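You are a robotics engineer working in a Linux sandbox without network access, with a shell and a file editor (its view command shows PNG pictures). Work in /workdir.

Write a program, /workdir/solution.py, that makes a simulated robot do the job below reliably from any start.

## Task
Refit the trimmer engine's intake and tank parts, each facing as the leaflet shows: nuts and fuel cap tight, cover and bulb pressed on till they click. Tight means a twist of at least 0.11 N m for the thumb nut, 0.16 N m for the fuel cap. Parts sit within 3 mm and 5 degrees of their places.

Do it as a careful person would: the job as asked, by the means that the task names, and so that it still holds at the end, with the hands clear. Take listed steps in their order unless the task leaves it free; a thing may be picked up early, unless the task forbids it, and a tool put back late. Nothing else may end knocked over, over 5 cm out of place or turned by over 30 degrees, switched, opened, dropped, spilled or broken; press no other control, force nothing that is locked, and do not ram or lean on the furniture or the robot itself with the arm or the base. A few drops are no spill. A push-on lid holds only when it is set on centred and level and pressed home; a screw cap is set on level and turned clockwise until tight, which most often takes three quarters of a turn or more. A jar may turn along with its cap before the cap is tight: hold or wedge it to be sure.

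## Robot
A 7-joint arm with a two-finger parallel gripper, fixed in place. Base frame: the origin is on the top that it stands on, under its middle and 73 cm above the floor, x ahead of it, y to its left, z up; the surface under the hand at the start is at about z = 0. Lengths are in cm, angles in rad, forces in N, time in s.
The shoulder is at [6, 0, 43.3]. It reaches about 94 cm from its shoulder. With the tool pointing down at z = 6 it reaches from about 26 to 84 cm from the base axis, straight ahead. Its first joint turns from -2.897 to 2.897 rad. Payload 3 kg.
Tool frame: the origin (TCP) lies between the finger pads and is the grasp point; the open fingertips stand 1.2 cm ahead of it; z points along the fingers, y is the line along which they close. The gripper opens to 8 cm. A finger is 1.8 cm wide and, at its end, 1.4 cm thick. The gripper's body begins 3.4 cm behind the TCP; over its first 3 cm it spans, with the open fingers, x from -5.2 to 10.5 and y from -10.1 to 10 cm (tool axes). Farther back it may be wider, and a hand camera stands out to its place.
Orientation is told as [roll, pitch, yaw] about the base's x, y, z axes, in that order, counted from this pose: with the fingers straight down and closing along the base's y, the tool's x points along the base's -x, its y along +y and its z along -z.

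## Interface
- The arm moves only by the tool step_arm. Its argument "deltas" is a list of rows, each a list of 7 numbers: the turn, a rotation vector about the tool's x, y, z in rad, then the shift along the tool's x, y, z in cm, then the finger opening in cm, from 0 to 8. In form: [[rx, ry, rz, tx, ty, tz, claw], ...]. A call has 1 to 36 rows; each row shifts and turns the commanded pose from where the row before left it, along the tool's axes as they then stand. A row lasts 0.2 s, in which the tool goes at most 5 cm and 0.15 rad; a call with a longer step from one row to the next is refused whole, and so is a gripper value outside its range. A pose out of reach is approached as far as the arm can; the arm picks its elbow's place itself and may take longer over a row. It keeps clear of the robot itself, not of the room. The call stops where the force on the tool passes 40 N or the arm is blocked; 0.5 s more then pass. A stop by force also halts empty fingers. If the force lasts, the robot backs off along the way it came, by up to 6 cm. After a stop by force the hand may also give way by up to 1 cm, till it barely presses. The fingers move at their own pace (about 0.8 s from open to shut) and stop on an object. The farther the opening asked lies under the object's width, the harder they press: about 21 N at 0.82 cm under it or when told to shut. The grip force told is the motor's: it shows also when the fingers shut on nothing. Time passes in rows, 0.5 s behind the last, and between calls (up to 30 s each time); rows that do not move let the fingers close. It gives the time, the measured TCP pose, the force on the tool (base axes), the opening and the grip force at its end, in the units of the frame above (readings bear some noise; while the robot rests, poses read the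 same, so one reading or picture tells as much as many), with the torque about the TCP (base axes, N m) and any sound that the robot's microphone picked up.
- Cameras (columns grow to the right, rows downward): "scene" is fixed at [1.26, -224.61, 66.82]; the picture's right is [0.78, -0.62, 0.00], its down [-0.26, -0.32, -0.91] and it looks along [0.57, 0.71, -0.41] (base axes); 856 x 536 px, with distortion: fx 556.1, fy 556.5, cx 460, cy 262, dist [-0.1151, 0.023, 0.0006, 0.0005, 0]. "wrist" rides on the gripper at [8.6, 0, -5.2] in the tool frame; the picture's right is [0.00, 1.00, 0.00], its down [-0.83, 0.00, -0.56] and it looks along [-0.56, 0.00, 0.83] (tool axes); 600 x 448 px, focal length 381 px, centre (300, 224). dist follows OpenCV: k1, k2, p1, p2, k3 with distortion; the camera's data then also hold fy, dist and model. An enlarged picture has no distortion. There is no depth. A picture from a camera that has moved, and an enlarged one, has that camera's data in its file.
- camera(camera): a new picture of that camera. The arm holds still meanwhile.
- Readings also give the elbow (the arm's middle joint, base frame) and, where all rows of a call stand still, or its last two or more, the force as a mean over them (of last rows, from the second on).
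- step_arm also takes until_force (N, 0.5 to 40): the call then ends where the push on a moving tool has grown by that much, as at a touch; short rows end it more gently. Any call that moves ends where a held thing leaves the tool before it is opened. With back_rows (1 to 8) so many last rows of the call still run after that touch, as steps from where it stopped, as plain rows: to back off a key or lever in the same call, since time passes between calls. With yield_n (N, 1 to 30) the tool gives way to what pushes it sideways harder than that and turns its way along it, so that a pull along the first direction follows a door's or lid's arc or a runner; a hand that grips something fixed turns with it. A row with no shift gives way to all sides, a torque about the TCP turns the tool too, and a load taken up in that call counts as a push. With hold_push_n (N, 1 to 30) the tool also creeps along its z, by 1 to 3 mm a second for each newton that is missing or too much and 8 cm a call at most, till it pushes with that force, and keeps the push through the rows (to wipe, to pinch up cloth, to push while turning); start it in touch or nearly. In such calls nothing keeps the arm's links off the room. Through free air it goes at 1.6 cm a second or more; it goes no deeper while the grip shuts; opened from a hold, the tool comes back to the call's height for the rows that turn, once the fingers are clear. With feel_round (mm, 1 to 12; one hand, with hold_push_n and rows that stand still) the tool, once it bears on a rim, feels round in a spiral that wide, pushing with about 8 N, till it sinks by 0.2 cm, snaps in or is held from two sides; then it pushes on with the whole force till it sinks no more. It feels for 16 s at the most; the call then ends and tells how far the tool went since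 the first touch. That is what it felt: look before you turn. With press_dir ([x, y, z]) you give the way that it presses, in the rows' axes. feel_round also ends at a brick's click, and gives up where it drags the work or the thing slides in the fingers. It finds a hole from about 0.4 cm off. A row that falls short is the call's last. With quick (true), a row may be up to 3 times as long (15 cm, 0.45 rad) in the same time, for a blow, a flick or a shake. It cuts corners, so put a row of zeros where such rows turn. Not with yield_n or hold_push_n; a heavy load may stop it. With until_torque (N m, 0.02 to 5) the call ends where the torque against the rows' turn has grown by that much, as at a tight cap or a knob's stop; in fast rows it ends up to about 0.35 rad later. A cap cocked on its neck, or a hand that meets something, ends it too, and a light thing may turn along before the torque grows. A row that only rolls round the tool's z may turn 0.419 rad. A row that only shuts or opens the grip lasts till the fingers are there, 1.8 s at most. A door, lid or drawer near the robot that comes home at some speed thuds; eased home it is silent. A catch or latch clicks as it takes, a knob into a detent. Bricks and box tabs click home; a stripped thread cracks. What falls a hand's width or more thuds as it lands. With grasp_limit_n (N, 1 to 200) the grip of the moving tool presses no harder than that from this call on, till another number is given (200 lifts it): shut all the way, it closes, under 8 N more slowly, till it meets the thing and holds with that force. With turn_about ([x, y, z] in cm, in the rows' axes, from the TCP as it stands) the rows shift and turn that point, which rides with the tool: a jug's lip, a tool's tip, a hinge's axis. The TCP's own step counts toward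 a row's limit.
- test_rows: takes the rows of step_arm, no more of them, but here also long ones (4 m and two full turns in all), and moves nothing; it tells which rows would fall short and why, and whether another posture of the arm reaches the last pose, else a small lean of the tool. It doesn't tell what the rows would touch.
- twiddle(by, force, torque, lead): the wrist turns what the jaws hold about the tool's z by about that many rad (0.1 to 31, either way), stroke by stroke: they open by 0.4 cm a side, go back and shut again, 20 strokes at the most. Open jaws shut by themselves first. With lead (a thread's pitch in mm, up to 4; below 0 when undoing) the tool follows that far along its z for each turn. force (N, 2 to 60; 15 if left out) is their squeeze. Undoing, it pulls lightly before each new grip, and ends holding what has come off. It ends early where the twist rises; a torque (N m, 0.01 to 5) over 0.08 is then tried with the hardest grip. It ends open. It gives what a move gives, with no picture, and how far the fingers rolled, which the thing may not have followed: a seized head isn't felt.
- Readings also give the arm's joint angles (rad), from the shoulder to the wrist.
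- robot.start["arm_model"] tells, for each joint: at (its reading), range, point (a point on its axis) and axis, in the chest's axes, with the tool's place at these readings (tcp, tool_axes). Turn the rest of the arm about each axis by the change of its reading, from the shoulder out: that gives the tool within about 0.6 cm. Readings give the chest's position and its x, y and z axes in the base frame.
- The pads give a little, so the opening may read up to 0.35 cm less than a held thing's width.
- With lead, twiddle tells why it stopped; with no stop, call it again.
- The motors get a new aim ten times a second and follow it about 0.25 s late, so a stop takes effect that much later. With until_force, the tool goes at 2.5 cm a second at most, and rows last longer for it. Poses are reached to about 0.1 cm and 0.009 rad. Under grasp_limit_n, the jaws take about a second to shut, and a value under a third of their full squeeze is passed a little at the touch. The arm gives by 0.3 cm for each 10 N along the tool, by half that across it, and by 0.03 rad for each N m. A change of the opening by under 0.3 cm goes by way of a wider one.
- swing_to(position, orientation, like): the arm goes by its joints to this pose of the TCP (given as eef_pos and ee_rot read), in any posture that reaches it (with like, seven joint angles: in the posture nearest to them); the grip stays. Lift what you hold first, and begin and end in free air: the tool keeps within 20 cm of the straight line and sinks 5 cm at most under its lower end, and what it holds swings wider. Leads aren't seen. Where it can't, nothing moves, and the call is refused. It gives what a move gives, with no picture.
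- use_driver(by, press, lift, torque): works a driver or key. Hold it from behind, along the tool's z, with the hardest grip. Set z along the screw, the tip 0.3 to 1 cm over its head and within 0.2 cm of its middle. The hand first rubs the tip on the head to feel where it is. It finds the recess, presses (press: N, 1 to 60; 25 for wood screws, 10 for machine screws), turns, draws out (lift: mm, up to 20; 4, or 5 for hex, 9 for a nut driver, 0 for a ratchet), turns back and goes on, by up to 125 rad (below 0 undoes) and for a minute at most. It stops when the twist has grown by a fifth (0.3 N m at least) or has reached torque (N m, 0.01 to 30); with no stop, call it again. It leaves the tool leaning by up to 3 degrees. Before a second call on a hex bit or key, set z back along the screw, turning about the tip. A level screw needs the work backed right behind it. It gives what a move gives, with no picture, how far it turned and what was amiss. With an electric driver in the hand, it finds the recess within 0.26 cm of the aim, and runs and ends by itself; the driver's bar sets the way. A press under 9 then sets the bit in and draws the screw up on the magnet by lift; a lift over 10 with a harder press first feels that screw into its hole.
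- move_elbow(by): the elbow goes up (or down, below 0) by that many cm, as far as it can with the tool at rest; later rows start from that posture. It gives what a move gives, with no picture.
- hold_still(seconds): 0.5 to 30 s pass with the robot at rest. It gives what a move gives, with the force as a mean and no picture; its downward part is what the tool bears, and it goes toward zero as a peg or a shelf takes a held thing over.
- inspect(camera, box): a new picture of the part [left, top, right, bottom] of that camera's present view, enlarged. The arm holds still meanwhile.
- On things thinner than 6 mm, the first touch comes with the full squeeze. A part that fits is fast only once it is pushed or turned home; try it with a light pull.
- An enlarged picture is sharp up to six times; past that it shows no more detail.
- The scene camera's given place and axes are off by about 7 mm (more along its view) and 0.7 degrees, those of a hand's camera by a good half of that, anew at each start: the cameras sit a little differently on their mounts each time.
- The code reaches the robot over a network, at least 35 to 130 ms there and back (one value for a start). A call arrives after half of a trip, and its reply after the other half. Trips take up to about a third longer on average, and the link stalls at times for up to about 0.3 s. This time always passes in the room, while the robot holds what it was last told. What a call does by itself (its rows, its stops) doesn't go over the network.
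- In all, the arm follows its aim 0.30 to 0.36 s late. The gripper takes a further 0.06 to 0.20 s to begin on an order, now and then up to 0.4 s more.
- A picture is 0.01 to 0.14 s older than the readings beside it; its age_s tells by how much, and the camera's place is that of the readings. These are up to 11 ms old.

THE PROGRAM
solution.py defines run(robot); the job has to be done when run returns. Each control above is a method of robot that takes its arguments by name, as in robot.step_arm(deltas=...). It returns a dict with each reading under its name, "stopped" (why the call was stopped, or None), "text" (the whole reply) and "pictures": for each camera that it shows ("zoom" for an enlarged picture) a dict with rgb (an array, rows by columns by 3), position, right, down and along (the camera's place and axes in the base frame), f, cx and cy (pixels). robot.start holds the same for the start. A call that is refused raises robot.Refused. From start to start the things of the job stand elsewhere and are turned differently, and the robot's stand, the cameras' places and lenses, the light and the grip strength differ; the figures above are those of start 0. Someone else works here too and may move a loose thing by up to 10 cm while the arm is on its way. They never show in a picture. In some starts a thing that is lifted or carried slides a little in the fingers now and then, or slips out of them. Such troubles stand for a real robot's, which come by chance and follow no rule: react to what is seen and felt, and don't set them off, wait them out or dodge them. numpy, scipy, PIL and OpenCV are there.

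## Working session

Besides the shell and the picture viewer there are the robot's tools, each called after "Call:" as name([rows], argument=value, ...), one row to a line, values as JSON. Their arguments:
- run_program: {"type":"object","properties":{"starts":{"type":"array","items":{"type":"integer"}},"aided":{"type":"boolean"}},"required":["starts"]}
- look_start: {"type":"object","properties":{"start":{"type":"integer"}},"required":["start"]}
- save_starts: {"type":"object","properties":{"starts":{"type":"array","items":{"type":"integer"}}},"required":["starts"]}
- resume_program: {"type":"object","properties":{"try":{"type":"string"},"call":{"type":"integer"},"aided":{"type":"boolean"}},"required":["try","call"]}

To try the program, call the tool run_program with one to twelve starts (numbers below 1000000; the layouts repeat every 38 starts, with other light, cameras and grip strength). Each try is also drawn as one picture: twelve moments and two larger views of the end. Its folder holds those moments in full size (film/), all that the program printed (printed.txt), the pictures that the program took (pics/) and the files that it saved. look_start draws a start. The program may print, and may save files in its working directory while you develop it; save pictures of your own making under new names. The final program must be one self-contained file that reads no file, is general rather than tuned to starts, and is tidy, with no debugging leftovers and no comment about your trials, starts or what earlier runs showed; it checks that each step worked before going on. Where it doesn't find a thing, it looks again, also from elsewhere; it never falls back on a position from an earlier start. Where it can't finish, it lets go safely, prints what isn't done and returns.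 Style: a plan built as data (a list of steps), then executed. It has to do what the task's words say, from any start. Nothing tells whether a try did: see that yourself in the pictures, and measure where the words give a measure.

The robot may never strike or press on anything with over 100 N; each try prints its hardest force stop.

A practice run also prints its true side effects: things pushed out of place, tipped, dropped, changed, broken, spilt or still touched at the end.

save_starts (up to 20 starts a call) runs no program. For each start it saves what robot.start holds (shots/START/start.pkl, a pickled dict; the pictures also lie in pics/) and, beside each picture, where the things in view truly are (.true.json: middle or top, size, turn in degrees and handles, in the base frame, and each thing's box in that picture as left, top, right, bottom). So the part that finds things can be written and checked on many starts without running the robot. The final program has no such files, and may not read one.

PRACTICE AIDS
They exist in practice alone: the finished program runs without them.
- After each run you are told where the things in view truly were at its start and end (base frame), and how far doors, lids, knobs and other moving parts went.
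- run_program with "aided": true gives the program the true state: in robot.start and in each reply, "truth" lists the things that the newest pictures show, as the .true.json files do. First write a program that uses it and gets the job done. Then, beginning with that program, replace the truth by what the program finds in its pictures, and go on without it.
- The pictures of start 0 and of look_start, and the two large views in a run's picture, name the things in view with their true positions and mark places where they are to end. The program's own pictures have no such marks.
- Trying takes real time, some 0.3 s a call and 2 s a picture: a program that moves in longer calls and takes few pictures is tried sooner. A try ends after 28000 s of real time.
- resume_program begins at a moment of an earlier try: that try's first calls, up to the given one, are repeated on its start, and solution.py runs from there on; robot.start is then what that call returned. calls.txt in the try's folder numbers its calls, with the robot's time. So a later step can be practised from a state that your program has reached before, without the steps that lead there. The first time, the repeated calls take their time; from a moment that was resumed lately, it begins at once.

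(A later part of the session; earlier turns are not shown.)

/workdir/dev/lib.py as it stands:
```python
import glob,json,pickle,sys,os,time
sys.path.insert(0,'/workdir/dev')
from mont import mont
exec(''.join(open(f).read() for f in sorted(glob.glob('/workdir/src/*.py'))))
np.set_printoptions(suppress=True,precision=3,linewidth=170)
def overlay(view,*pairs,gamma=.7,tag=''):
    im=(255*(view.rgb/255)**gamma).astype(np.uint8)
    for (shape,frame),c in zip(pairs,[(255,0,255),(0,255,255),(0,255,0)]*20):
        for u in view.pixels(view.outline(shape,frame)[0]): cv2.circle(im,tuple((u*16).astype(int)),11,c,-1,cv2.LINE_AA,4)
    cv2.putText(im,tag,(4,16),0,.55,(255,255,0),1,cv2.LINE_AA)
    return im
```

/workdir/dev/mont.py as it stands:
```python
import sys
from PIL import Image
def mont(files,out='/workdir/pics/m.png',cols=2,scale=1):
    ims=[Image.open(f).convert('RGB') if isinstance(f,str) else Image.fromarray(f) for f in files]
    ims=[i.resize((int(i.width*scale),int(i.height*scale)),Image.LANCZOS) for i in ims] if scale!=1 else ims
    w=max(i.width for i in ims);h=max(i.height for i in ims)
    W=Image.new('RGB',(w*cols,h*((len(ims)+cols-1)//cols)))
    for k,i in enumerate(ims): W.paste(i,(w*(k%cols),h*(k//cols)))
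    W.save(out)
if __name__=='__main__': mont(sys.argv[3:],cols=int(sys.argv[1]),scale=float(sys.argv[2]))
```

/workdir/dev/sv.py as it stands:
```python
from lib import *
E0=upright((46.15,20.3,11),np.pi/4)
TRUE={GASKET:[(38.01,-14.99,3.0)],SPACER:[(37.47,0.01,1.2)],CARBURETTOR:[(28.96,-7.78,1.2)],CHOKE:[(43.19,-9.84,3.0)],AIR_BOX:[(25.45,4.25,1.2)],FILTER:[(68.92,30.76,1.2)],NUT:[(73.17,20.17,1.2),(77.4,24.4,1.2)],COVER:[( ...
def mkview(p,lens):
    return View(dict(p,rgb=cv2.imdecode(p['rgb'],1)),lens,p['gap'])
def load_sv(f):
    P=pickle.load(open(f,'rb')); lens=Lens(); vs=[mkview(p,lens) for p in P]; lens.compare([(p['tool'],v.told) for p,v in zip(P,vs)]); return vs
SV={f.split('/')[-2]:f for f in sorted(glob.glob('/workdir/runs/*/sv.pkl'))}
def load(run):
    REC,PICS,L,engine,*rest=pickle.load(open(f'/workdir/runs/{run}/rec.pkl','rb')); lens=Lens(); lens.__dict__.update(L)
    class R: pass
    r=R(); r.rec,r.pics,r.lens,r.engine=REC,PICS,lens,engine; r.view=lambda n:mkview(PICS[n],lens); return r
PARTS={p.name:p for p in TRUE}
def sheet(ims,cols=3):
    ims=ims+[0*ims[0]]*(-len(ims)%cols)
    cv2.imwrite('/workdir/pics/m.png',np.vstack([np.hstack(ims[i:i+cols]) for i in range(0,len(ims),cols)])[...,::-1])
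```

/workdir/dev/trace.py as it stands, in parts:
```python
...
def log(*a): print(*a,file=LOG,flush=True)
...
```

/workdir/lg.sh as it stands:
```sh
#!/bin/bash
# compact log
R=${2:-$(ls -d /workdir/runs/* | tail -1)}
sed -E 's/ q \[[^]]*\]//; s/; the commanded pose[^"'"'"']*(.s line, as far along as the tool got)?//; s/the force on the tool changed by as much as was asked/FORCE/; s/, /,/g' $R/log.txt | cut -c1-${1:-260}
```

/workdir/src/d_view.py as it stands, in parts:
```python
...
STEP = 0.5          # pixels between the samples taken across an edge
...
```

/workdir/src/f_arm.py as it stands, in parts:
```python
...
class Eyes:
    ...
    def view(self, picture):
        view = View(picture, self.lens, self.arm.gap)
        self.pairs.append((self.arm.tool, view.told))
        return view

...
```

Call:
run_program(starts=[3,7,9,10,11,12,13,14,15,16], aided=true)

```text
start 3: the program ran to its end; ended at 1019 s after 529 calls; force stops 0; side effects: none; picture: runs/026_start3/film.png
truly, at the start (base frame, cm): intake gasket middle [38.0, -15.0, 3.1], turned 45.0 degrees; spacer block middle [37.5, 0.0, 2.0], turned 45.0 degrees; carburettor middle [29.2, -7.9, 2.6], turned 45.0 degrees; choke plate middle [44.2, -8.8, 3.8], turned 45.0 degrees; air box middle [25.5, 4.2, 1.9], turned 45.0 degrees; air filter middle [68.9, 30.8, 2.2], turned 45.0 degrees; fuel strainer middle [83.4, 30.4, 2.5], turned 45.0 degrees; thumb nut middle [73.2, 20.2, 2.1], turned 45.0 degrees; thumb nut middle [77.4, 24.4, 2.1], turned 45.0 degrees; filter cover middle [61.5, 38.9, 2.6], turned 45.0 degrees; fuel cap middle [77.8, 38.2, 2.7], turned 45.0 degrees; primer bulb middle [71.1, 44.9, 2.6], turned 45.0 degrees; trimmer engine middle [50.4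, 16.8, 9.5], turned 45.0 degrees
truly, at the end (base frame, cm): spacer block middle [46.1, 20.3, 12.0], turned 45.0 degrees; carburettor middle [46.4, 20.2, 14.1], turned 45.0 degrees; air box middle [46.2, 20.4, 16.7], turned 44.0 degrees; filter cover middle [46.2, 20.4, 18.3], turned 45.0 degrees; fuel cap middle [54.3, 8.2, 11.1], turned 48.0 degrees; primer bulb middle [58.8, 12.8, 11.4], turned 60.0 degrees; trimmer engine middle [50.4, 16.8, 9.5], turned 45.0 degrees; brown work board middle [50.9, 15.6, 1.5], turned 45.0 degrees; leaflet middle [31.7, 41.2, 13.3], turned 43.0 degrees
All parts are fitted.

start 7: the program ran to its end; ended at 1040 s after 535 calls; force stops 0; side effects: none; picture: runs/026_start7/film.png
truly, at the start (base frame, cm): intake gasket middle [38.0, -15.0, 3.1], turned 45.0 degrees; spacer block middle [37.5, 0.0, 2.0], turned 45.0 degrees; carburettor middle [29.2, -7.9, 2.6], turned 45.0 degrees; choke plate middle [44.2, -8.8, 3.8], turned 45.0 degrees; air box middle [25.5, 4.2, 1.9], turned 45.0 degrees; air filter middle [68.9, 30.8, 2.2], turned 45.0 degrees; fuel strainer middle [83.4, 30.4, 2.5], turned 45.0 degrees; thumb nut middle [73.2, 20.2, 2.1], turned 45.0 degrees; thumb nut middle [77.4, 24.4, 2.1], turned 45.0 degrees; filter cover middle [61.5, 38.9, 2.6], turned 45.0 degrees; fuel cap middle [77.8, 38.2, 2.7], turned 45.0 degrees; trimmer engine middle [50.4, 16.8, 9.5], turned 45.0 degrees; brown work board middle [50.9, 15.6, 1.5], turned 45.0 degrees
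truly, at the end (base frame, cm): intake gasket middle [46.2, 20.3, 11.1], turned 45.0 degrees; spacer block middle [46.1, 20.3, 12.0], turned 45.0 degrees; carburettor middle [46.3, 20.2, 14.1], turned 44.0 degrees; air box middle [46.1, 20.3, 16.7], turned 44.0 degrees; filter cover middle [46.1, 20.3, 18.3], turned 44.0 degrees; fuel cap middle [54.3, 8.2, 11.1], turned 64.0 degrees; primer bulb middle [58.8, 12.7, 11.4], turned 69.0 degrees; trimmer engine middle [50.4, 16.8, 9.5], turned 45.0 degrees; brown work board middle [50.9, 15.6, 1.5], turned 45.0 degrees; leaflet middle [27.8, 38.7, 13.3], turned 56.0 degrees
truly, parts that move: white mailer front wall turns from 90 (shut) to 0 (open) degrees: 0 at the start, 0 to 0 on the way, 0 at the end
thumb nut: it is no longer where it was seen
All parts are fitted.

start 9: the program ran to its end; ended at 1167 s after 638 calls; force stops 0; side effects: none; picture: runs/026_start9/film.png
truly, at the start (base frame, cm): intake gasket middle [38.0, -15.0, 3.1], turned 45.0 degrees; spacer block middle [37.5, 0.0, 2.0], turned 45.0 degrees; carburettor middle [29.2, -7.9, 2.6], turned 45.0 degrees; choke plate middle [44.2, -8.8, 3.8], turned 45.0 degrees; air box middle [25.5, 4.2, 1.9], turned 45.0 degrees; air filter middle [68.9, 30.8, 2.2], turned 45.0 degrees; fuel strainer middle [83.4, 30.4, 2.5], turned 45.0 degrees; thumb nut middle [73.2, 20.2, 2.1], turned 45.0 degrees; thumb nut middle [77.4, 24.4, 2.1], turned 45.0 degrees; filter cover middle [61.5, 38.9, 2.6], turned 45.0 degrees; fuel cap middle [77.8, 38.2, 2.7], turned 45.0 degrees; primer bulb middle [71.1, 44.9, 2.6], turned 45.0 degrees; trimmer engine middle [50.4, 16.8, 9.5], turned 45.0 degrees; brown work board middle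 [50.9, 15.6, 1.5], turned 45.0 degrees
truly, at the end (base frame, cm): intake gasket middle [46.1, 20.3, 11.1], turned 43.0 degrees; spacer block middle [46.2, 20.2, 12.0], turned 45.0 degrees; carburettor middle [46.3, 20.1, 14.1], turned 45.0 degrees; air box middle [46.1, 20.3, 16.7], turned 44.0 degrees; filter cover middle [46.1, 20.3, 18.3], turned 44.0 degrees; fuel cap middle [54.3, 8.2, 11.1], turned 50.0 degrees; primer bulb middle [58.8, 12.7, 11.4], turned 60.0 degrees; trimmer engine middle [50.4, 16.8, 9.5], turned 45.0 degrees; brown work board middle [50.9, 15.6, 1.5], turned 45.0 degrees; leaflet middle [37.5, 46.9, 13.3], turned 45.0 degrees
truly, parts that move: white mailer front wall turns from 90 (shut) to 0 (open) degrees: 0 at the start, 0 to 0 on the way, 0 at the end
air box: a move was cut short (stopped in row 8: the held thing left the tool; the commanded pose is now the measured one)
air box: it is no longer where it was seen
thumb nut: a move was cut short (stopped in row 14: the held thing left the tool; the commanded pose is now the measured one)
All parts are fitted.

start 10: the program ran to its end; ended at 987 s after 497 calls; force stops 0; side effects: none; picture: runs/026_start10/film.png
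truly, at the start (base frame, cm): intake gasket middle [38.0, -15.0, 3.1], turned 45.0 degrees; spacer block middle [37.5, 0.0, 2.0], turned 45.0 degrees; carburettor middle [29.2, -8.0, 2.6], turned 45.0 degrees; choke plate middle [44.2, -8.8, 3.8], turned 45.0 degrees; air box middle [25.5, 4.2, 1.9], turned 45.0 degrees; air filter middle [68.9, 30.8, 2.2], turned 45.0 degrees; fuel strainer middle [83.4, 30.4, 2.5], turned 45.0 degrees; thumb nut middle [73.2, 20.2, 2.1], turned 45.0 degrees; filter cover middle [61.5, 38.9, 2.6], turned 45.0 degrees; fuel cap middle [77.8, 38.2, 2.7], turned 45.0 degrees; primer bulb middle [71.1, 44.9, 2.6], turned 45.0 degrees
truly, at the end (base frame, cm): spacer block middle [46.1, 20.3, 12.0], turned 44.0 degrees; carburettor middle [46.3, 20.1, 14.1], turned 44.0 degrees; air box middle [46.2, 20.3, 16.7], turned 44.0 degrees; filter cover middle [46.2, 20.3, 18.3], turned 44.0 degrees; fuel cap middle [54.3, 8.2, 11.1], turned 50.0 degrees; primer bulb middle [58.8, 12.7, 11.4], turned 90.0 degrees; trimmer engine middle [50.3, 16.8, 9.5], turned 45.0 degrees; brown work board middle [50.9, 15.6, 1.5], turned 45.0 degrees; leaflet middle [23.6, 40.6, 13.3], turned 23.0 degrees
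truly, parts that move: white mailer left front ear turns from 90 (shut) to 0 (open) degrees: -0 at the start, -0 to -0 on the way, -0 at the end; white mailer front wall turns from 90 (shut) to 0 (open) degrees: 0 at the start, 0 to 0 on the way, 0 at the end
All parts are fitted.

start 11: the program ran to its end; ended at 980 s after 491 calls; force stops 0; side effects: none; picture: runs/026_start11/film.png
truly, at the start (base frame, cm): intake gasket middle [38.0, -15.0, 3.1], turned 45.0 degrees; spacer block middle [37.5, 0.0, 2.0], turned 45.0 degrees; carburettor middle [29.2, -8.0, 2.6], turned 45.0 degrees; choke plate middle [44.2, -8.8, 3.8], turned 45.0 degrees; air box middle [25.5, 4.2, 1.9], turned 45.0 degrees; air filter middle [68.9, 30.8, 2.2], turned 45.0 degrees; fuel strainer middle [83.4, 30.4, 2.5], turned 45.0 degrees; thumb nut middle [73.2, 20.2, 2.1], turned 45.0 degrees; thumb nut middle [77.4, 24.4, 2.1], turned 45.0 degrees; filter cover middle [61.5, 38.9, 2.6], turned 45.0 degrees; fuel cap middle [77.8, 38.2, 2.7], turned 45.0 degrees; primer bulb middle [71.1, 44.9, 2.6], turned 45.0 degrees; trimmer engine middle [50.4, 16.8, 9.5], turned 45.0 degrees; brown work board middle [50.9, 15.6, 1.5], turned 45.0 degrees
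truly, at the end (base frame, cm): intake gasket middle [46.2, 20.3, 11.1], turned 45.0 degrees; spacer block middle [46.2, 20.3, 12.0], turned 45.0 degrees; carburettor middle [46.3, 20.1, 14.1], turned 44.0 degrees; air box middle [46.2, 20.3, 16.7], turned 44.0 degrees; filter cover middle [46.2, 20.3, 18.3], turned 44.0 degrees; fuel cap middle [54.3, 8.2, 11.1], turned 64.0 degrees; primer bulb middle [58.8, 12.7, 11.4], turned 90.0 degrees; trimmer engine middle [50.4, 16.8, 9.5], turned 45.0 degrees; brown work board middle [50.9, 15.5, 1.5], turned 45.0 degrees; leaflet middle [36.6, 43.5, 13.3], turned 42.0 degrees
All parts are fitted.

start 12: the program ran to its end; ended at 1089 s after 585 calls; force stops 0; side effects: none; picture: runs/026_start12/film.png
truly, at the start (base frame, cm): intake gasket middle [38.0, -15.0, 3.1], turned 45.0 degrees; spacer block middle [37.5, 0.0, 2.0], turned 45.0 degrees; carburettor middle [29.2, -7.9, 2.6], turned 45.0 degrees; choke plate middle [44.2, -8.8, 3.8], turned 45.0 degrees; air box middle [25.5, 4.2, 1.9], turned 45.0 degrees; air filter middle [68.9, 30.8, 2.2], turned 45.0 degrees; fuel strainer middle [83.4, 30.4, 2.5], turned 45.0 degrees; thumb nut middle [73.2, 20.2, 2.1], turned 45.0 degrees; thumb nut middle [77.4, 24.4, 2.1], turned 45.0 degrees; filter cover middle [61.5, 38.9, 2.6], turned 45.0 degrees; fuel cap middle [77.8, 38.2, 2.7], turned 45.0 degrees; trimmer engine middle [50.4, 16.8, 9.5], turned 45.0 degrees; brown work board middle [50.9, 15.6, 1.5], turned 45.0 degrees; leaflet middle [28.7, 33.5, 13.3], turned 49.0 degrees
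truly, at the end (base frame, cm): intake gasket middle [46.1, 20.3, 11.1], turned 45.0 degrees; spacer block middle [46.1, 20.3, 12.0], turned 45.0 degrees; carburettor middle [46.3, 20.1, 14.1], turned 44.0 degrees; air box middle [46.2, 20.4, 16.7], turned 44.0 degrees; filter cover middle [46.2, 20.4, 18.3], turned 44.0 degrees; fuel cap middle [54.3, 8.2, 11.1], turned 64.0 degrees; primer bulb middle [58.8, 12.7, 11.4], turned 60.0 degrees; trimmer engine middle [50.3, 16.8, 9.5], turned 45.0 degrees; brown work board middle [50.9, 15.6, 1.5], turned 45.0 degrees; leaflet middle [28.7, 33.5, 13.3], turned 49.0 degrees
truly, parts that move: white mailer left front ear turns from 90 (shut) to 0 (open) degrees: -0 at the start, -0 to -0 on the way, -0 at the end; white mailer front wall turns from 90 (shut) to 0 (open) degrees: 0 at the start, 0 to 0 on the way, 0 at the end
thumb nut: it is no longer where it was seen
All parts are fitted.

start 13: the program ran to its end; ended at 1326 s after 757 calls; force stops 0; side effects: none; picture: runs/026_start13/film.png
truly, at the start (base frame, cm): intake gasket middle [38.0, -15.0, 3.1], turned 45.0 degrees; spacer block middle [37.5, 0.0, 2.0], turned 45.0 degrees; carburettor middle [29.2, -7.9, 2.6], turned 45.0 degrees; choke plate middle [44.2, -8.8, 3.8], turned 45.0 degrees; air box middle [25.5, 4.2, 1.9], turned 45.0 degrees; air filter middle [68.9, 30.8, 2.2], turned 45.0 degrees; fuel strainer middle [83.4, 30.4, 2.5], turned 45.0 degrees; thumb nut middle [73.2, 20.2, 2.1], turned 45.0 degrees; thumb nut middle [77.4, 24.4, 2.1], turned 45.0 degrees; filter cover middle [61.5, 38.9, 2.6], turned 45.0 degrees; fuel cap middle [77.8, 38.2, 2.7], turned 45.0 degrees; primer bulb middle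 [71.1, 44.9, 2.6], turned 45.0 degrees; trimmer engine middle [50.4, 16.8, 9.5], turned 45.0 degrees; brown work board middle [50.9, 15.6, 1.5], turned 45.0 degrees
truly, at the end (base frame, cm): intake gasket middle [46.2, 20.4, 11.1], turned 45.0 degrees; spacer block middle [46.1, 20.4, 12.0], turned 45.0 degrees; carburettor middle [46.4, 20.2, 14.1], turned 45.0 degrees; air box middle [46.2, 20.4, 16.7], turned 44.0 degrees; filter cover middle [46.2, 20.4, 18.3], turned 44.0 degrees; fuel cap middle [54.3, 8.2, 11.1], turned 47.0 degrees; primer bulb middle [58.8, 12.7, 11.4], turned 59.0 degrees; trimmer engine middle [50.4, 16.8, 9.5], turned 45.0 degrees; brown work board middle [50.9, 15.6, 1.5], turned 45.0 degrees; leaflet middle [33.2, 43.6, 13.3], turned 47.0 degrees
fuel strainer: it does not go on
All parts are fitted.

start 14: the program ran to its end; ended at 279 s after 321 calls; force stops 0; side effects: none; picture: runs/026_start14/film.png
truly, at the start (base frame, cm): intake gasket middle [38.0, -15.0, 3.1], turned 45.0 degrees; spacer block middle [37.5, 0.0, 2.0], turned 45.0 degrees; carburettor middle [29.2, -7.9, 2.6], turned 45.0 degrees; choke plate middle [44.2, -8.8, 3.8], turned 45.0 degrees; air box middle [25.5, 4.2, 1.9], turned 45.0 degrees; air filter middle [68.9, 30.8, 2.2], turned 45.0 degrees; fuel strainer middle [83.4, 30.4, 2.5], turned 45.0 degrees; thumb nut middle [73.2, 20.2, 2.1], turned 45.0 degrees; thumb nut middle [77.4, 24.4, 2.1], turned 45.0 degrees; filter cover middle [61.5, 38.9, 2.6], turned 45.0 degrees; fuel cap middle [77.8, 38.2, 2.7], turned 45.0 degrees; primer bulb middle [71.1, 44.9, 2.6], turned 45.0 degrees; trimmer engine middle [50.4, 16.8, 9.5], turned 45.0 degrees; brown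 work board middle [50.9, 15.6, 1.5], turned 45.0 degrees
truly, at the end (base frame, cm): intake gasket middle [46.1, 20.3, 11.1], turned 45.0 degrees; spacer block middle [44.4, 7.0, 3.2], turned 46.0 degrees; carburettor middle [29.2, -7.9, 2.6], turned 45.0 degrees; choke plate middle [44.2, -8.8, 3.8], turned 45.0 degrees; air box middle [25.5, 4.2, 1.9], turned 45.0 degrees; air filter middle [68.9, 30.8, 2.2], turned 45.0 degrees; fuel strainer middle [83.4, 30.4, 2.5], turned 45.0 degrees; thumb nut middle [73.2, 20.2, 2.1], turned 45.0 degrees; thumb nut middle [77.4, 24.4, 2.1], turned 45.0 degrees; filter cover middle [61.5, 38.9, 2.6], turned 45.0 degrees; fuel cap middle [77.8, 38.2, 2.7], turned 45.0 degrees; primer bulb middle [71.1, 44.9, 2.6], turned 45.0 degrees; trimmer engine middle [50.4, 16.8, 9.5], turned 45.0 degrees; brown work board middle [50.9, 15.6, 1.5], turned 45.0 degrees; leaflet middle [30.6, 37.8, 13.3], turned 42.0 degrees
spacer block: it is no longer where it was seen
spacer block: a move was cut short (stopped in row 16: the held thing left the tool; the commanded pose is now the measured one)
spacer block: it is not to be seen
spacer block: it is not to be seen
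spacer block: it is not to be seen
Stopped: the spacer block could not be fitted. Not done: spacer block, carburettor, choke plate, air box, thumb nut, thumb nut, air filter, filter cover, fuel strainer, primer bulb, fuel cap

start 15: the program ran to its end; ended at 1062 s after 554 calls; force stops 0; side effects: none; picture: runs/026_start15/film.png
truly, at the start (base frame, cm): intake gasket middle [38.0, -15.0, 3.1], turned 45.0 degrees; spacer block middle [37.5, 0.0, 2.0], turned 45.0 degrees; carburettor middle [29.2, -8.0, 2.6], turned 45.0 degrees; choke plate middle [44.2, -8.8, 3.8], turned 45.0 degrees; air box middle [25.5, 4.2, 1.9], turned 45.0 degrees; air filter middle [68.9, 30.8, 2.2], turned 45.0 degrees; fuel strainer middle [83.4, 30.4, 2.5], turned 45.0 degrees; thumb nut middle [73.2, 20.2, 2.1], turned 45.0 degrees; filter cover middle [61.5, 38.9, 2.6], turned 45.0 degrees; fuel cap middle [77.8, 38.2, 2.7], turned 45.0 degrees; primer bulb middle [71.1, 44.9, 2.6], turned 45.0 degrees; trimmer engine middle [50.4, 16.8, 9.5], turned 45.0 degrees; brown work board middle [50.9, 15.6, 1.5], turned 45.0 degrees
truly, at the end (base frame, cm): intake gasket middle [46.1, 20.3, 11.1], turned 45.0 degrees; spacer block middle [46.1, 20.3, 12.0], turned 45.0 degrees; carburettor middle [46.3, 20.2, 14.1], turned 45.0 degrees; air box middle [46.1, 20.3, 16.7], turned 45.0 degrees; filter cover middle [46.1, 20.3, 18.3], turned 45.0 degrees; fuel cap middle [54.3, 8.2, 11.1], turned 47.0 degrees; primer bulb middle [58.8, 12.7, 11.4], turned 90.0 degrees; trimmer engine middle [50.4, 16.8, 9.5], turned 45.0 degrees; brown work board middle [50.9, 15.6, 1.5], turned 45.0 degrees; leaflet middle [32.4, 41.5, 13.3], turned 47.0 degrees
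truly, parts that move: white mailer left front ear turns from 90 (shut) to 0 (open) degrees: -0 at the start, -0 to -0 on the way, -0 at the end; white mailer front wall turns from 90 (shut) to 0 (open) degrees: 0 at the start, 0 to 0 on the way, 0 at the end
All parts are fitted.

start 16: the program ran to its end; ended at 769 s after 435 calls; force stops 0; side effects: none; picture: runs/026_start16/film.png
truly, at the start (base frame, cm): intake gasket middle [38.0, -15.0, 3.1], turned 45.0 degrees; spacer block middle [37.5, 0.0, 2.0], turned 45.0 degrees; carburettor middle [29.2, -7.9, 2.6], turned 45.0 degrees; choke plate middle [44.2, -8.8, 3.8], turned 45.0 degrees; air box middle [25.5, 4.2, 1.9], turned 45.0 degrees; air filter middle [68.9, 30.8, 2.2], turned 45.0 degrees; fuel strainer middle [83.4, 30.4, 2.5], turned 45.0 degrees; thumb nut middle [73.2, 20.2, 2.1], turned 45.0 degrees; thumb nut middle [77.4, 24.4, 2.1], turned 45.0 degrees; filter cover middle [61.5, 38.9, 2.6], turned 45.0 degrees; fuel cap middle [77.8, 38.2, 2.7], turned 45.0 degrees; primer bulb middle [71.1, 44.9, 2.6], turned 45.0 degrees; trimmer engine middle [50.4, 16.8, 9.5], turned 45.0 degrees; leaflet middle [29.0, 38.1, 13.3], turned 52.0 degrees; brown work board middle [50.9, 15.6, 1.5], turned 45.0 degrees
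truly, at the end (base frame, cm): intake gasket middle [46.2, 20.3, 11.1], turned 45.0 degrees; spacer block middle [46.2, 20.3, 12.0], turned 45.0 degrees; carburettor middle [46.4, 20.1, 14.1], turned 45.0 degrees; choke plate middle [47.1, 21.3, 16.3], turned 45.0 degrees; air box middle [46.2, 20.4, 16.7], turned 44.0 degrees; air filter middle [67.8, 36.1, 2.2], turned 44.0 degrees; fuel strainer middle [83.4, 30.4, 2.5], turned 45.0 degrees; thumb nut middle [44.7, 18.9, 17.7], turned 39.0 degrees; thumb nut middle [47.6, 21.7, 17.7], turned -15.0 degrees; filter cover middle [61.5, 38.9, 2.6], turned 45.0 degrees; fuel cap middle [77.8, 38.2, 2.7], turned 45.0 degrees; primer bulb middle [71.1, 44.9, 2.6], turned 45.0 degrees; trimmer engine middle [50.4, 16.8, 9.5], turned 45.0 degrees; brown work board middle [50.9, 15.6, 1.5], turned 45.0 degrees; leaflet middle [29.0, 38.1, 13.3], turned 52.0 degrees
truly, parts that move: white mailer left front ear turns from 90 (shut) to 0 (open) degrees: -0 at the start, -0 to -0 on the way, -0 at the end; white mailer front wall turns from 90 (shut) to 0 (open) degrees: 0 at the start, 0 to 0 on the way, 0 at the end
air filter: it is no longer where it was seen
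air filter: there is no way to get hold of it
air filter: there is no way to get hold of it
air filter: there is no way to get hold of it
air filter: there is no way to get hold of it
Stopped: the air filter could not be fitted. Not done: air filter, filter cover, fuel strainer, primer bulb, fuel cap
```

```bash
cd /workdir; grep -H -E "TROUBLE" runs/026_*/log.txt | cut -c10-120
```

```text
start12/log.txt:TROUBLE take thumb nut it is no longer where it was seen
start13/log.txt:TROUBLE set_on fuel strainer it does not go on
start14/log.txt:TROUBLE take spacer block it is no longer where it was seen
start14/log.txt:TROUBLE set_on spacer block a move was cut short (stopped in row 16: the held thing left the to
start14/log.txt:TROUBLE take spacer block it is not to be seen
start14/log.txt:TROUBLE take spacer block it is not to be seen
start14/log.txt:TROUBLE take spacer block it is not to be seen
start14/log.txt:TROUBLE carry_out spacer block the spacer block could not be fitted
start16/log.txt:TROUBLE take air filter it is no longer where it was seen
start16/log.txt:TROUBLE take air filter there is no way to get hold of it
start16/log.txt:TROUBLE take air filter there is no way to get hold of it
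start16/log.txt:TROUBLE take air filter there is no way to get hold of it
start16/log.txt:TROUBLE take air filter there is no way to get hold of it
start16/log.txt:TROUBLE carry_out air filter the air filter could not be fitted
start7/log.txt:TROUBLE take thumb nut it is no longer where it was seen
start9/log.txt:TROUBLE set_on air box a move was cut short (stopped in row 8: the held thing left the tool; the
start9/log.txt:TROUBLE take air box it is no longer where it was seen
start9/log.txt:TROUBLE set_on thumb nut a move was cut short (stopped in row 14: the held thing left the tool; 
```

```bash
cd /workdir; cat > sum.sh <<'EOF'
#!/bin/bash
# per-step in-hand supports and heights
grep -E "STEP|DID height|SEE look_in_hand|SEE seated" $1/log.txt | uniq | awk '/STEP/{printf "\n%s %s:",$2,$3} /SEE look/{for(i=1;i<=NF;i++) if($i=="pic") printf " %s",$(i+2)} /SEE seated/{for(i=1;i<=NF;i++) if($i=="pic") printf " S=%s",$(i+2)} /DID height/{printf " h=%.2f",$NF}'; echo
EOF
chmod +x sum.sh; for s in 9 14; do ./lg.sh 170 runs/026_start$s | grep -B6 -A2 "^    .*left the tool"; done; echo; grep -h "DID look_in_hand" runs/026_*/log.txt | python3 -c "
import sys,re
for l in sys.stdin:
    m=re.search(r'\[(.*)\]',l); v=[float(x) for x in m.group(1).split()]
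    if max(map(abs,v[:3]))>.12 or abs(v[4])>.03: print(l.strip()[16:])
"; ./sum.sh runs/026_start13 | tail -5
```

```text
    . 257.2 [25.63,4.46,2.66] [-0.002,0.301,0.785] F [-0.02,-0.04,0.07] T [-0.01,0.01,0.02] g 5.35 40.2 
SEE look_in_hand air box pic 61 0.8 [25.443  4.268  1.145] yaw 45.1 tilt 0.1
SEE look_in_hand air box pic 61 0.85 [25.42   4.252  1.176] yaw 45.1 tilt 0.5
DID look_in_hand   [-0.011  0.006 -0.001 -0.     0.001  0.   ]
    . 259.4 [25.6,4.43,4.83] [-0.002,0.299,0.785] F [-0.1,-0.21,-0.19] T [-0.01,-0.01,0.02] g 5.35 39.3 
DID take air box  
    . 261.7 [35.61,6.57,18.67] [-0.002,0.293,0.789] F [0.7,1.1,-1.0] T [-0.03,0.05,-0.03] g 0.04 29.6 ['stopped in row 8: the held thing left the tool']
TROUBLE set_on air box a move was cut short (stopped in row 8: the held thing left the tool
    . 263.5 [35.55,6.61,18.58] [-0.002,0.291,0.789] F [-0.12,-0.04,0.06] T [-0.02,0.03,-0.03] g 6.47 0.1 
--
    . 358.4 [73.21,20.17,3.19] [0.005,-0.004,0.525] F [-0.06,0.09,0.31] T [0.0,0.01,-0.03] g 1.52 39.1 
SEE look_in_hand thumb nut pic 94 0.87 [73.237 20.197  1.108] yaw 0.1 tilt 0.0
SEE look_in_hand thumb nut pic 94 0.78 [73.638 20.435  0.874] yaw 0.1 tilt 1.9
DID look_in_hand   [-0.063  0.001 -0.     0.     0.     0.   ]
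    . 360.5 [73.27,20.1,5.36] [0.005,-0.004,0.525] F [0.06,-0.11,-0.03] T [-0.02,-0.01,-0.02] g 1.52 39.8 
DID take thumb nut  
    . 363.9 [60.37,21.11,23.4] [-0.002,-0.007,0.656] F [0.5,-0.2,0.3] T [0.02,0.01,-0.01] g 0.0 31.2 ['heard: thud','stopped in row 14: the held thing left the tool']
TROUBLE set_on thumb nut a move was cut short (stopped in row 14: the held thing left the tool
    . 365.2 [60.52,20.98,23.36] [-0.002,-0.005,0.655] F [-0.04,-0.35,0.03] T [-0.03,-0.02,0.0] g 2.5 0.0 
    . 142.8 [43.18,-0.99,2.71] [-0.002,0.002,0.776] F [0.08,-0.15,0.1] T [0.0,0.0,0.01] g 3.16 35.9 
SEE look_in_hand spacer block pic 68 0.87 [43.186 -0.991  1.132] yaw 44.4 tilt 0.0
SEE look_in_hand spacer block pic 68 0.88 [43.215 -0.963  1.109] yaw 44.4 tilt 0.4
DID look_in_hand   [-0.023  0.005  0.     0.    -0.     0.   ]
    . 145.0 [43.15,-0.96,5.0] [-0.002,0.002,0.776] F [-0.49,-0.12,-0.1] T [0.0,0.01,-0.01] g 3.16 35.7 
DID take spacer block  
    . 148.8 [45.71,17.46,23.43] [-0.004,0.007,0.784] F [-0.2,-0.3,-0.2] T [-0.02,-0.02,0.02] g 0.02 24.7 ['heard: thud','stopped in row 16: the held thing left the tool']
TROUBLE set_on spacer block a move was cut short (stopped in row 16: the held thing left the tool
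    . 150.5 [45.69,17.28,23.45] [-0.004,0.007,0.782] F [0.04,-0.03,0.12] T [0.0,0.01,-0.01] g 4.16 0.1 

   [ 0.014  0.005 -0.026  0.     0.053 -0.   ]
   [-0.093 -0.014  0.098  0.001  0.084 -0.   ]
   [-0.011  0.003 -0.024  0.     0.051 -0.   ]
   [ 0.224 -0.004 -0.201 -0.001 -0.084  0.   ]
   [ 0.34  -0.011 -0.215  0.     0.008 -0.   ]
   [ 0.04  -0.007  0.15  -0.     0.005 -0.002]
   [ 0.026 -0.007 -0.139  0.003 -0.02  -0.003]
   [ 0.372 -0.012 -0.254  0.002  0.    -0.001]
   [-0.22  -0.019  0.122  0.001 -0.001 -0.001]
   [ 0.28  -0.003 -0.118 -0.001  0.013  0.001]
   [ 0.114  0.001 -0.133 -0.     0.038  0.   ]
   [-0.106  0.004  0.091 -0.     0.052  0.   ]
   [ 0.407  0.005 -0.28  -0.     0.01   0.   ]
   [ 0.049  0.011 -0.049  0.     0.035 -0.   ]
   [ 0.312 -0.004 -0.211  0.001  0.01  -0.001]
   [ 0.111 -0.002 -0.115 -0.     0.037  0.   ]
   [ 0.367 -0.004 -0.225 -0.001  0.021  0.001]
   [-0.032  0.005 -0.039 -0.     0.051 -0.   ]
   [-0.004 -0.     0.233 -0.001  0.006 -0.001]
   [ 0.413  0.005 -0.31  -0.001  0.009  0.   ]
   [ 0.328  0.009  0.144 -0.001  0.006  0.   ]
   [-0.186  0.001  0.142 -0.     0.015  0.   ]
   [ 0.11   0.001 -0.115 -0.     0.033 -0.   ]
   [ 0.08   0.    -0.133  0.    -0.011 -0.   ]
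filter cover: 0.75 0.75 0.72 0.73 h=0.61 S=0.73
fuel strainer: 0.64 0.76 0.76 0.76 h=1.71 0.66 0.66 h=1.70 0.67 0.64 h=1.70 0.59 0.62 h=1.69 0.63 0.62 h=1.66 0.62 0.62 h=1.67 0.61 0.62 h=1.69 0.6 0.64 h=1.66 0.64 0.6 h=1.67 0.64 0.61 h=1.68 0.64 0.61 h=1.68 0.64 0.62 h=1.67 0.62 0.61 h=1.66 0.71 0.74 h=1.71 0.7 0.76 h=1.72 0.7 0.75 h=1.71 0.71 0.78 h=1.74 0.71 0.8 h=1.72 0.77 0.76 h=1.71 0.77 0.77 h=1.72
fuel strainer: 0.55 0.72 0.75 0.75 h=1.40 0.8 0.84 h=1.38 0.86 0.88 h=1.59 0.8 0.8 h=1.61 0.8 0.8 h=1.47 0.79 0.79 h=0.36 S=0.6
primer bulb: 0.48 0.8 0.74 0.75 h=0.78 0.77 0.79 h=0.89 0.78 0.8 h=1.04 0.78 0.79 h=0.93 0.75 0.78 h=0.09 S=0.74
fuel cap: 0.53 0.72 0.68 0.7 h=0.68 S=0.83
```

```bash
cd /workdir; for s in 3 7 9 10 11 12 15; do ./sum.sh runs/026_start$s | tail -4 | cut -c6-170; done; cd dev; cat > show.py <<'EOF'
from sv import *
# usage: show.py run:pic ... 
ims=[];R={}
for a in sys.argv[1:]:
    run,ns=a.split(':'); r=R.setdefault(run,None) or load(run); R[run]=r
    for n in map(int,ns.split(',')):
        xs=[x for x in r.rec if x[2]==n and x[1] in PARTS]
        ims.append(overlay(r.view(n),*[(PARTS[x[1]].shape,x[4]) for x in xs[-2:]],tag=f'{run[4:]} {n} '+' '.join(f'{x[0]} {x[3]:.2f}' for x in xs[-2:]),gamma=.8))
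sheet(ims)
EOF
grep -E "SEE (look|seated).* (fuel|primer)" ../runs/026_start13/log.txt | cut -c5-100 | awk 'NR<7 || NR>46' | awk 'NR<13||NR>22' | head -22
```

```text
r cover: 0.72 0.7 0.7 0.68 h=-0.02 S=0.74
strainer: 0.64 0.75 0.7 0.7 h=1.72 0.66 0.7 h=1.72 0.65 0.67 h=1.70 0.68 0.67 h=1.70 0.69 0.69 h=1.70 0.66 0.69 h=0.52 S=0.63
r bulb: 0.58 0.74 0.73 0.74 h=0.86 0.75 0.78 h=0.88 0.75 0.76 h=1.00 0.74 0.76 h=0.92 0.73 0.74 h=0.86 0.73 0.75 h=0.08 S=0.76
cap: 0.64 0.67 0.68 0.89 h=2.48 0.79 0.8 h=0.69 S=0.91
r cover: 0.69 0.75 0.69 0.73 h=0.60 S=0.74
strainer: 0.58 0.71 0.64 0.65 h=1.53 0.6 0.62 h=1.54 0.62 0.62 h=1.69 0.67 0.66 h=1.70 0.64 0.62 h=1.47 0.68 0.69 h=0.54 S=0.62
r bulb: 0.57 0.75 0.76 0.76 h=0.03 S=0.76
cap: 0.68 0.72 0.55 0.74 h=0.65 S=0.86
r cover: 0.77 0.77 0.73 0.74 h=-0.02 S=0.75
strainer: 0.49 0.64 0.47 0.52 h=1.73 0.51 0.59 h=1.73 0.52 0.61 h=1.53 0.53 0.55 h=1.51 0.53 0.55 h=1.49 0.54 0.54 h=1.47 0.55 0.55 h=1.51 0.51 0.57 h=1.53 0.51 0.56
r bulb: 0.69 0.82 0.78 0.78 h=0.10 S=0.73
cap: 0.6 0.78 0.86 0.87 h=0.70 S=0.82
r cover: 0.82 0.82 0.78 0.78 h=0.58 S=0.75
strainer: 0.64 0.71 0.66 0.7 h=1.67 0.68 0.68 h=1.67 0.7 0.71 h=0.51 S=0.62
r bulb: 0.71 0.81 0.79 0.8 h=0.05 S=0.75
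cap: 0.7 0.76 0.72 0.73 h=0.63 S=0.89
r cover: 0.76 0.79 0.75 0.77 h=0.58 S=0.73
strainer: 0.65 0.71 0.45 0.58 h=0.49 S=0.6
r bulb: 0.74 0.87 0.75 0.78 h=0.03 S=0.74
cap: 0.72 0.75 0.59 0.85 h=0.74 S=0.88
r cover: 0.75 0.75 0.74 0.75 h=-0.06 S=0.77
strainer: 0.59 0.71 0.65 0.64 h=1.70 0.67 0.71 h=1.68 0.66 0.69 h=1.68 0.7 0.69 h=1.68 0.7 0.7 h=1.67 0.67 0.66 h=1.52 0.65 0.64 h=1.57 0.67 0.62 h=1.68 0.68 0.66 h=
r bulb: 0.73 0.8 0.7 0.77 h=0.04 S=0.75
cap: 0.68 0.82 0.88 0.89 h=2.50 0.81 0.82 h=1.55 0.89 0.89 h=1.61 0.86 0.87 h=1.63 0.88 0.88 h=1.61 0.88 0.88 h=0.67 S=0.88
r cover: 0.8 0.8 0.75 0.76 h=0.56 S=0.75
strainer: 0.58 0.74 0.65 0.66 h=1.70 0.66 0.65 h=1.69 0.67 0.67 h=1.71 0.66 0.66 h=1.72 0.64 0.65 h=1.71 0.63 0.67 h=1.70 0.65 0.67 h=1.70 0.63 0.65 h=1.71 0.65 0.64
r bulb: 0.73 0.83 0.79 0.79 h=0.05 S=0.78
cap: 0.6 0.78 0.86 0.89 h=0.69 S=0.91
look_again fuel strainer pic 88 0.59 [83.511 30.413  1.187] yaw -0.0 tilt 0.0
look_again fuel strainer pic 89 0.63 [83.612 30.454  1.206] yaw -0.0 tilt 0.0
look_in_hand fuel strainer pic 90 0.64 [83.682 30.45   1.227] yaw 0.0 tilt 0.1
look_in_hand fuel strainer pic 90 0.76 [83.184 30.287  1.229] yaw -0.0 tilt 0.2
look_in_hand fuel strainer pic 91 0.76 [54.187  8.302 13.343] yaw 60.1 tilt 0.3
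look_in_hand fuel strainer pic 91 0.76 [54.268  8.576 13.343] yaw 60.1 tilt 0.3
look_in_hand fuel strainer pic 118 0.55 [83.898 30.54   1.162] yaw -0.0 tilt 0.1
look_in_hand fuel strainer pic 118 0.72 [83.696 30.405  1.158] yaw 0.0 tilt 0.8
look_in_hand fuel strainer pic 119 0.75 [54.231  8.143 13.168] yaw 15.1 tilt 0.1
look_in_hand fuel strainer pic 119 0.75 [54.224  8.136 13.168] yaw 15.1 tilt 0.1
look_in_hand fuel strainer pic 120 0.8 [54.207  8.182 11.236] yaw 15.1 tilt 0.1
look_in_hand fuel strainer pic 120 0.84 [54.121  8.099 11.232] yaw 15.1 tilt 0.3
look_again primer bulb pic 127 0.7 [71.176 44.942  1.19 ] yaw 0.0 tilt 0.0
look_in_hand primer bulb pic 128 0.48 [71.237 44.976  1.164] yaw 0.0 tilt 0.1
look_in_hand primer bulb pic 128 0.8 [71.008 44.847  1.256] yaw 0.0 tilt 2.2
look_in_hand primer bulb pic 129 0.74 [58.763 12.762 12.744] yaw 14.9 tilt 0.2
look_in_hand primer bulb pic 129 0.75 [58.695 12.693 12.838] yaw 15.0 tilt 2.8
look_in_hand primer bulb pic 130 0.77 [58.806 12.721 11.084] yaw 14.9 tilt 0.2
look_in_hand primer bulb pic 130 0.79 [58.807 12.721 11.098] yaw 14.9 tilt 0.9
look_in_hand primer bulb pic 131 0.78 [58.856 12.762 11.134] yaw 14.9 tilt 0.2
look_in_hand primer bulb pic 131 0.8 [58.855 12.76  11.149] yaw 14.9 tilt 0.9
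look_in_hand primer bulb pic 132 0.78 [58.931 12.805 11.301] yaw 14.9 tilt 0.2
```

```bash
cd /workdir/dev; python3 show.py 026_start13:89,90,91,118,120,125,127,128,129,138,139,140; grep -A14 "pic 88 " ../runs/026_start13/log.txt | cut -c1-170
```

```text
SEE look_again fuel strainer pic 88 0.59 [83.511 30.413  1.187] yaw -0.0 tilt 0.0
    . 919.1 [83.41, 30.37, 5.6] [0.002, -0.501, 0.258] F [-0.03, -0.11, 0.02] T [0.01, 0.02, 0.0] g 4.69 0.1 q [0.4, 1.39, -0.05, 0.97, -0.07, 0.29, 0.21] 
SEE look_again fuel strainer pic 89 0.63 [83.612 30.454  1.206] yaw -0.0 tilt 0.0
    . 922.1 [83.34, 30.3, 3.86] [0.002, -0.501, 0.258] F [0.18, 0.1, 0.28] T [-0.03, 0.03, -0.01] g 4.69 0.1 q [0.4, 1.45, -0.05, 0.91, -0.07, 0.3, 0.21] 
    . 923.4 [83.35, 30.31, 3.88] [0.004, -0.501, 0.258] F [0.11, -0.15, 0.69] T [0.03, 0.01, 0.0] g 2.94 21.8 q [0.4, 1.45, -0.05, 0.91, -0.07, 0.29, 0.21] 
SEE look_in_hand fuel strainer pic 90 0.64 [83.682 30.45   1.227] yaw 0.0 tilt 0.1
SEE look_in_hand fuel strainer pic 90 0.76 [83.184 30.287  1.229] yaw -0.0 tilt 0.2
DID look_in_hand   [ 0.372 -0.012 -0.254  0.002  0.    -0.001]
    . 925.5 [83.36, 30.33, 6.1] [-0.002, -0.495, 0.262] F [-0.1, -0.09, -0.08] T [0.0, 0.02, -0.03] g 2.94 21.5 q [0.4, 1.37, -0.05, 0.99, -0.07, 0.3, 0.21] 
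DID take fuel strainer  
    . 931.1 [54.21, 8.45, 15.96] [0.003, -0.497, 1.307] F [0.15, -0.23, -0.57] T [0.0, 0.01, -0.02] g 2.94 21.5 q [-0.98, 0.7, 0.91, 2.5, -0.25, 0.15, -1.26] 
SEE look_in_hand fuel strainer pic 91 0.76 [54.187  8.302 13.343] yaw 60.1 tilt 0.3
SEE look_in_hand fuel strainer pic 91 0.76 [54.268  8.576 13.343] yaw 60.1 tilt 0.3
DID look_in_hand   [-0.005  0.002  0.     0.    -0.    -0.   ]
    . 934.2 [54.23, 8.44, 14.25] [0.003, -0.497, 1.307] F [-0.02, -0.03, -0.48] T [0.01, 0.01, 0.0] g 2.94 22.4 q [-0.93, 0.73, 0.85, 2.48, -0.27, 0.12, -1.27] Traceback (most recent call last):
  File "/workdir/dev/show.py", line 8, in <module>
    ims.append(overlay(r.view(n),*[(PARTS[x[1]].shape,x[4]) for x in xs[-2:]],tag=f'{run[4:]} {n} '+' '.join(f'{x[0]} {x[3]:.2f}' for x in xs[-2:]),gamma=.8))
                       ~~~~~~^^^
  File "/workdir/dev/sv.py", line 12, in <lambda>
    r=R(); r.rec,r.pics,r.lens,r.engine=REC,PICS,lens,engine; r.view=lambda n:mkview(PICS[n],lens); return r
                                                                                     ~~~~^^^
IndexError: list index out of range
```

View /workdir/pics/m.png

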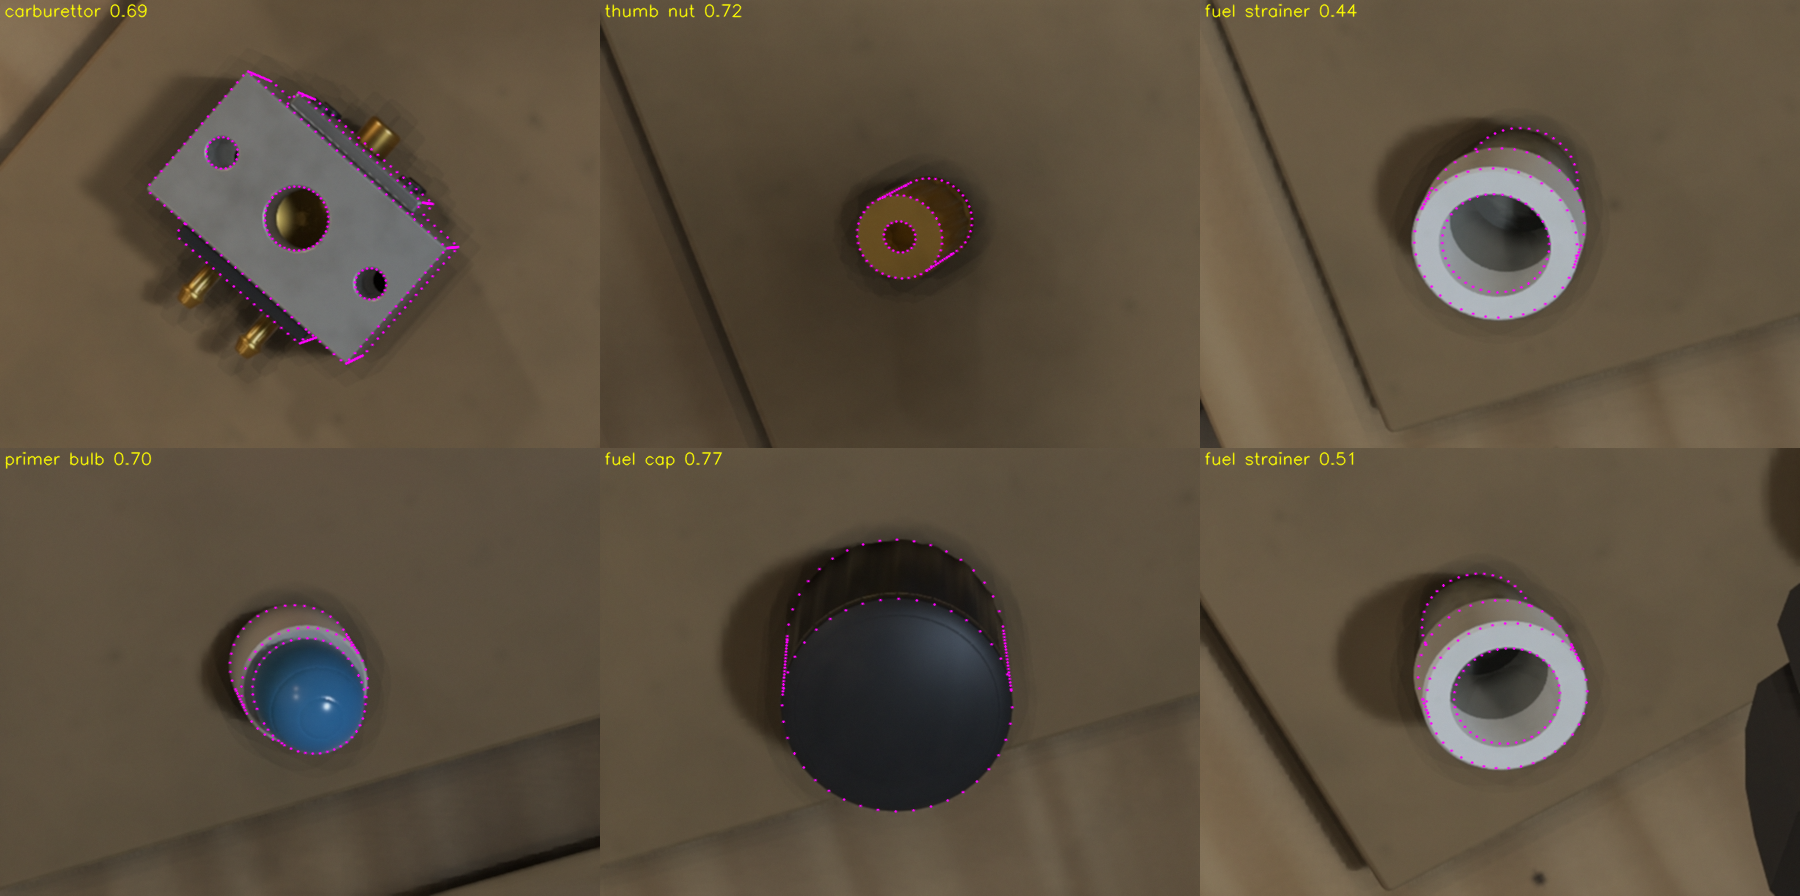

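```bash
cd /workdir/dev; python3 show.py 026_start13:89,90,91,127,128,129,135,136,137 && python3 mont.py 1 0.85 ../pics/m.png
```

```text
(no output)
```

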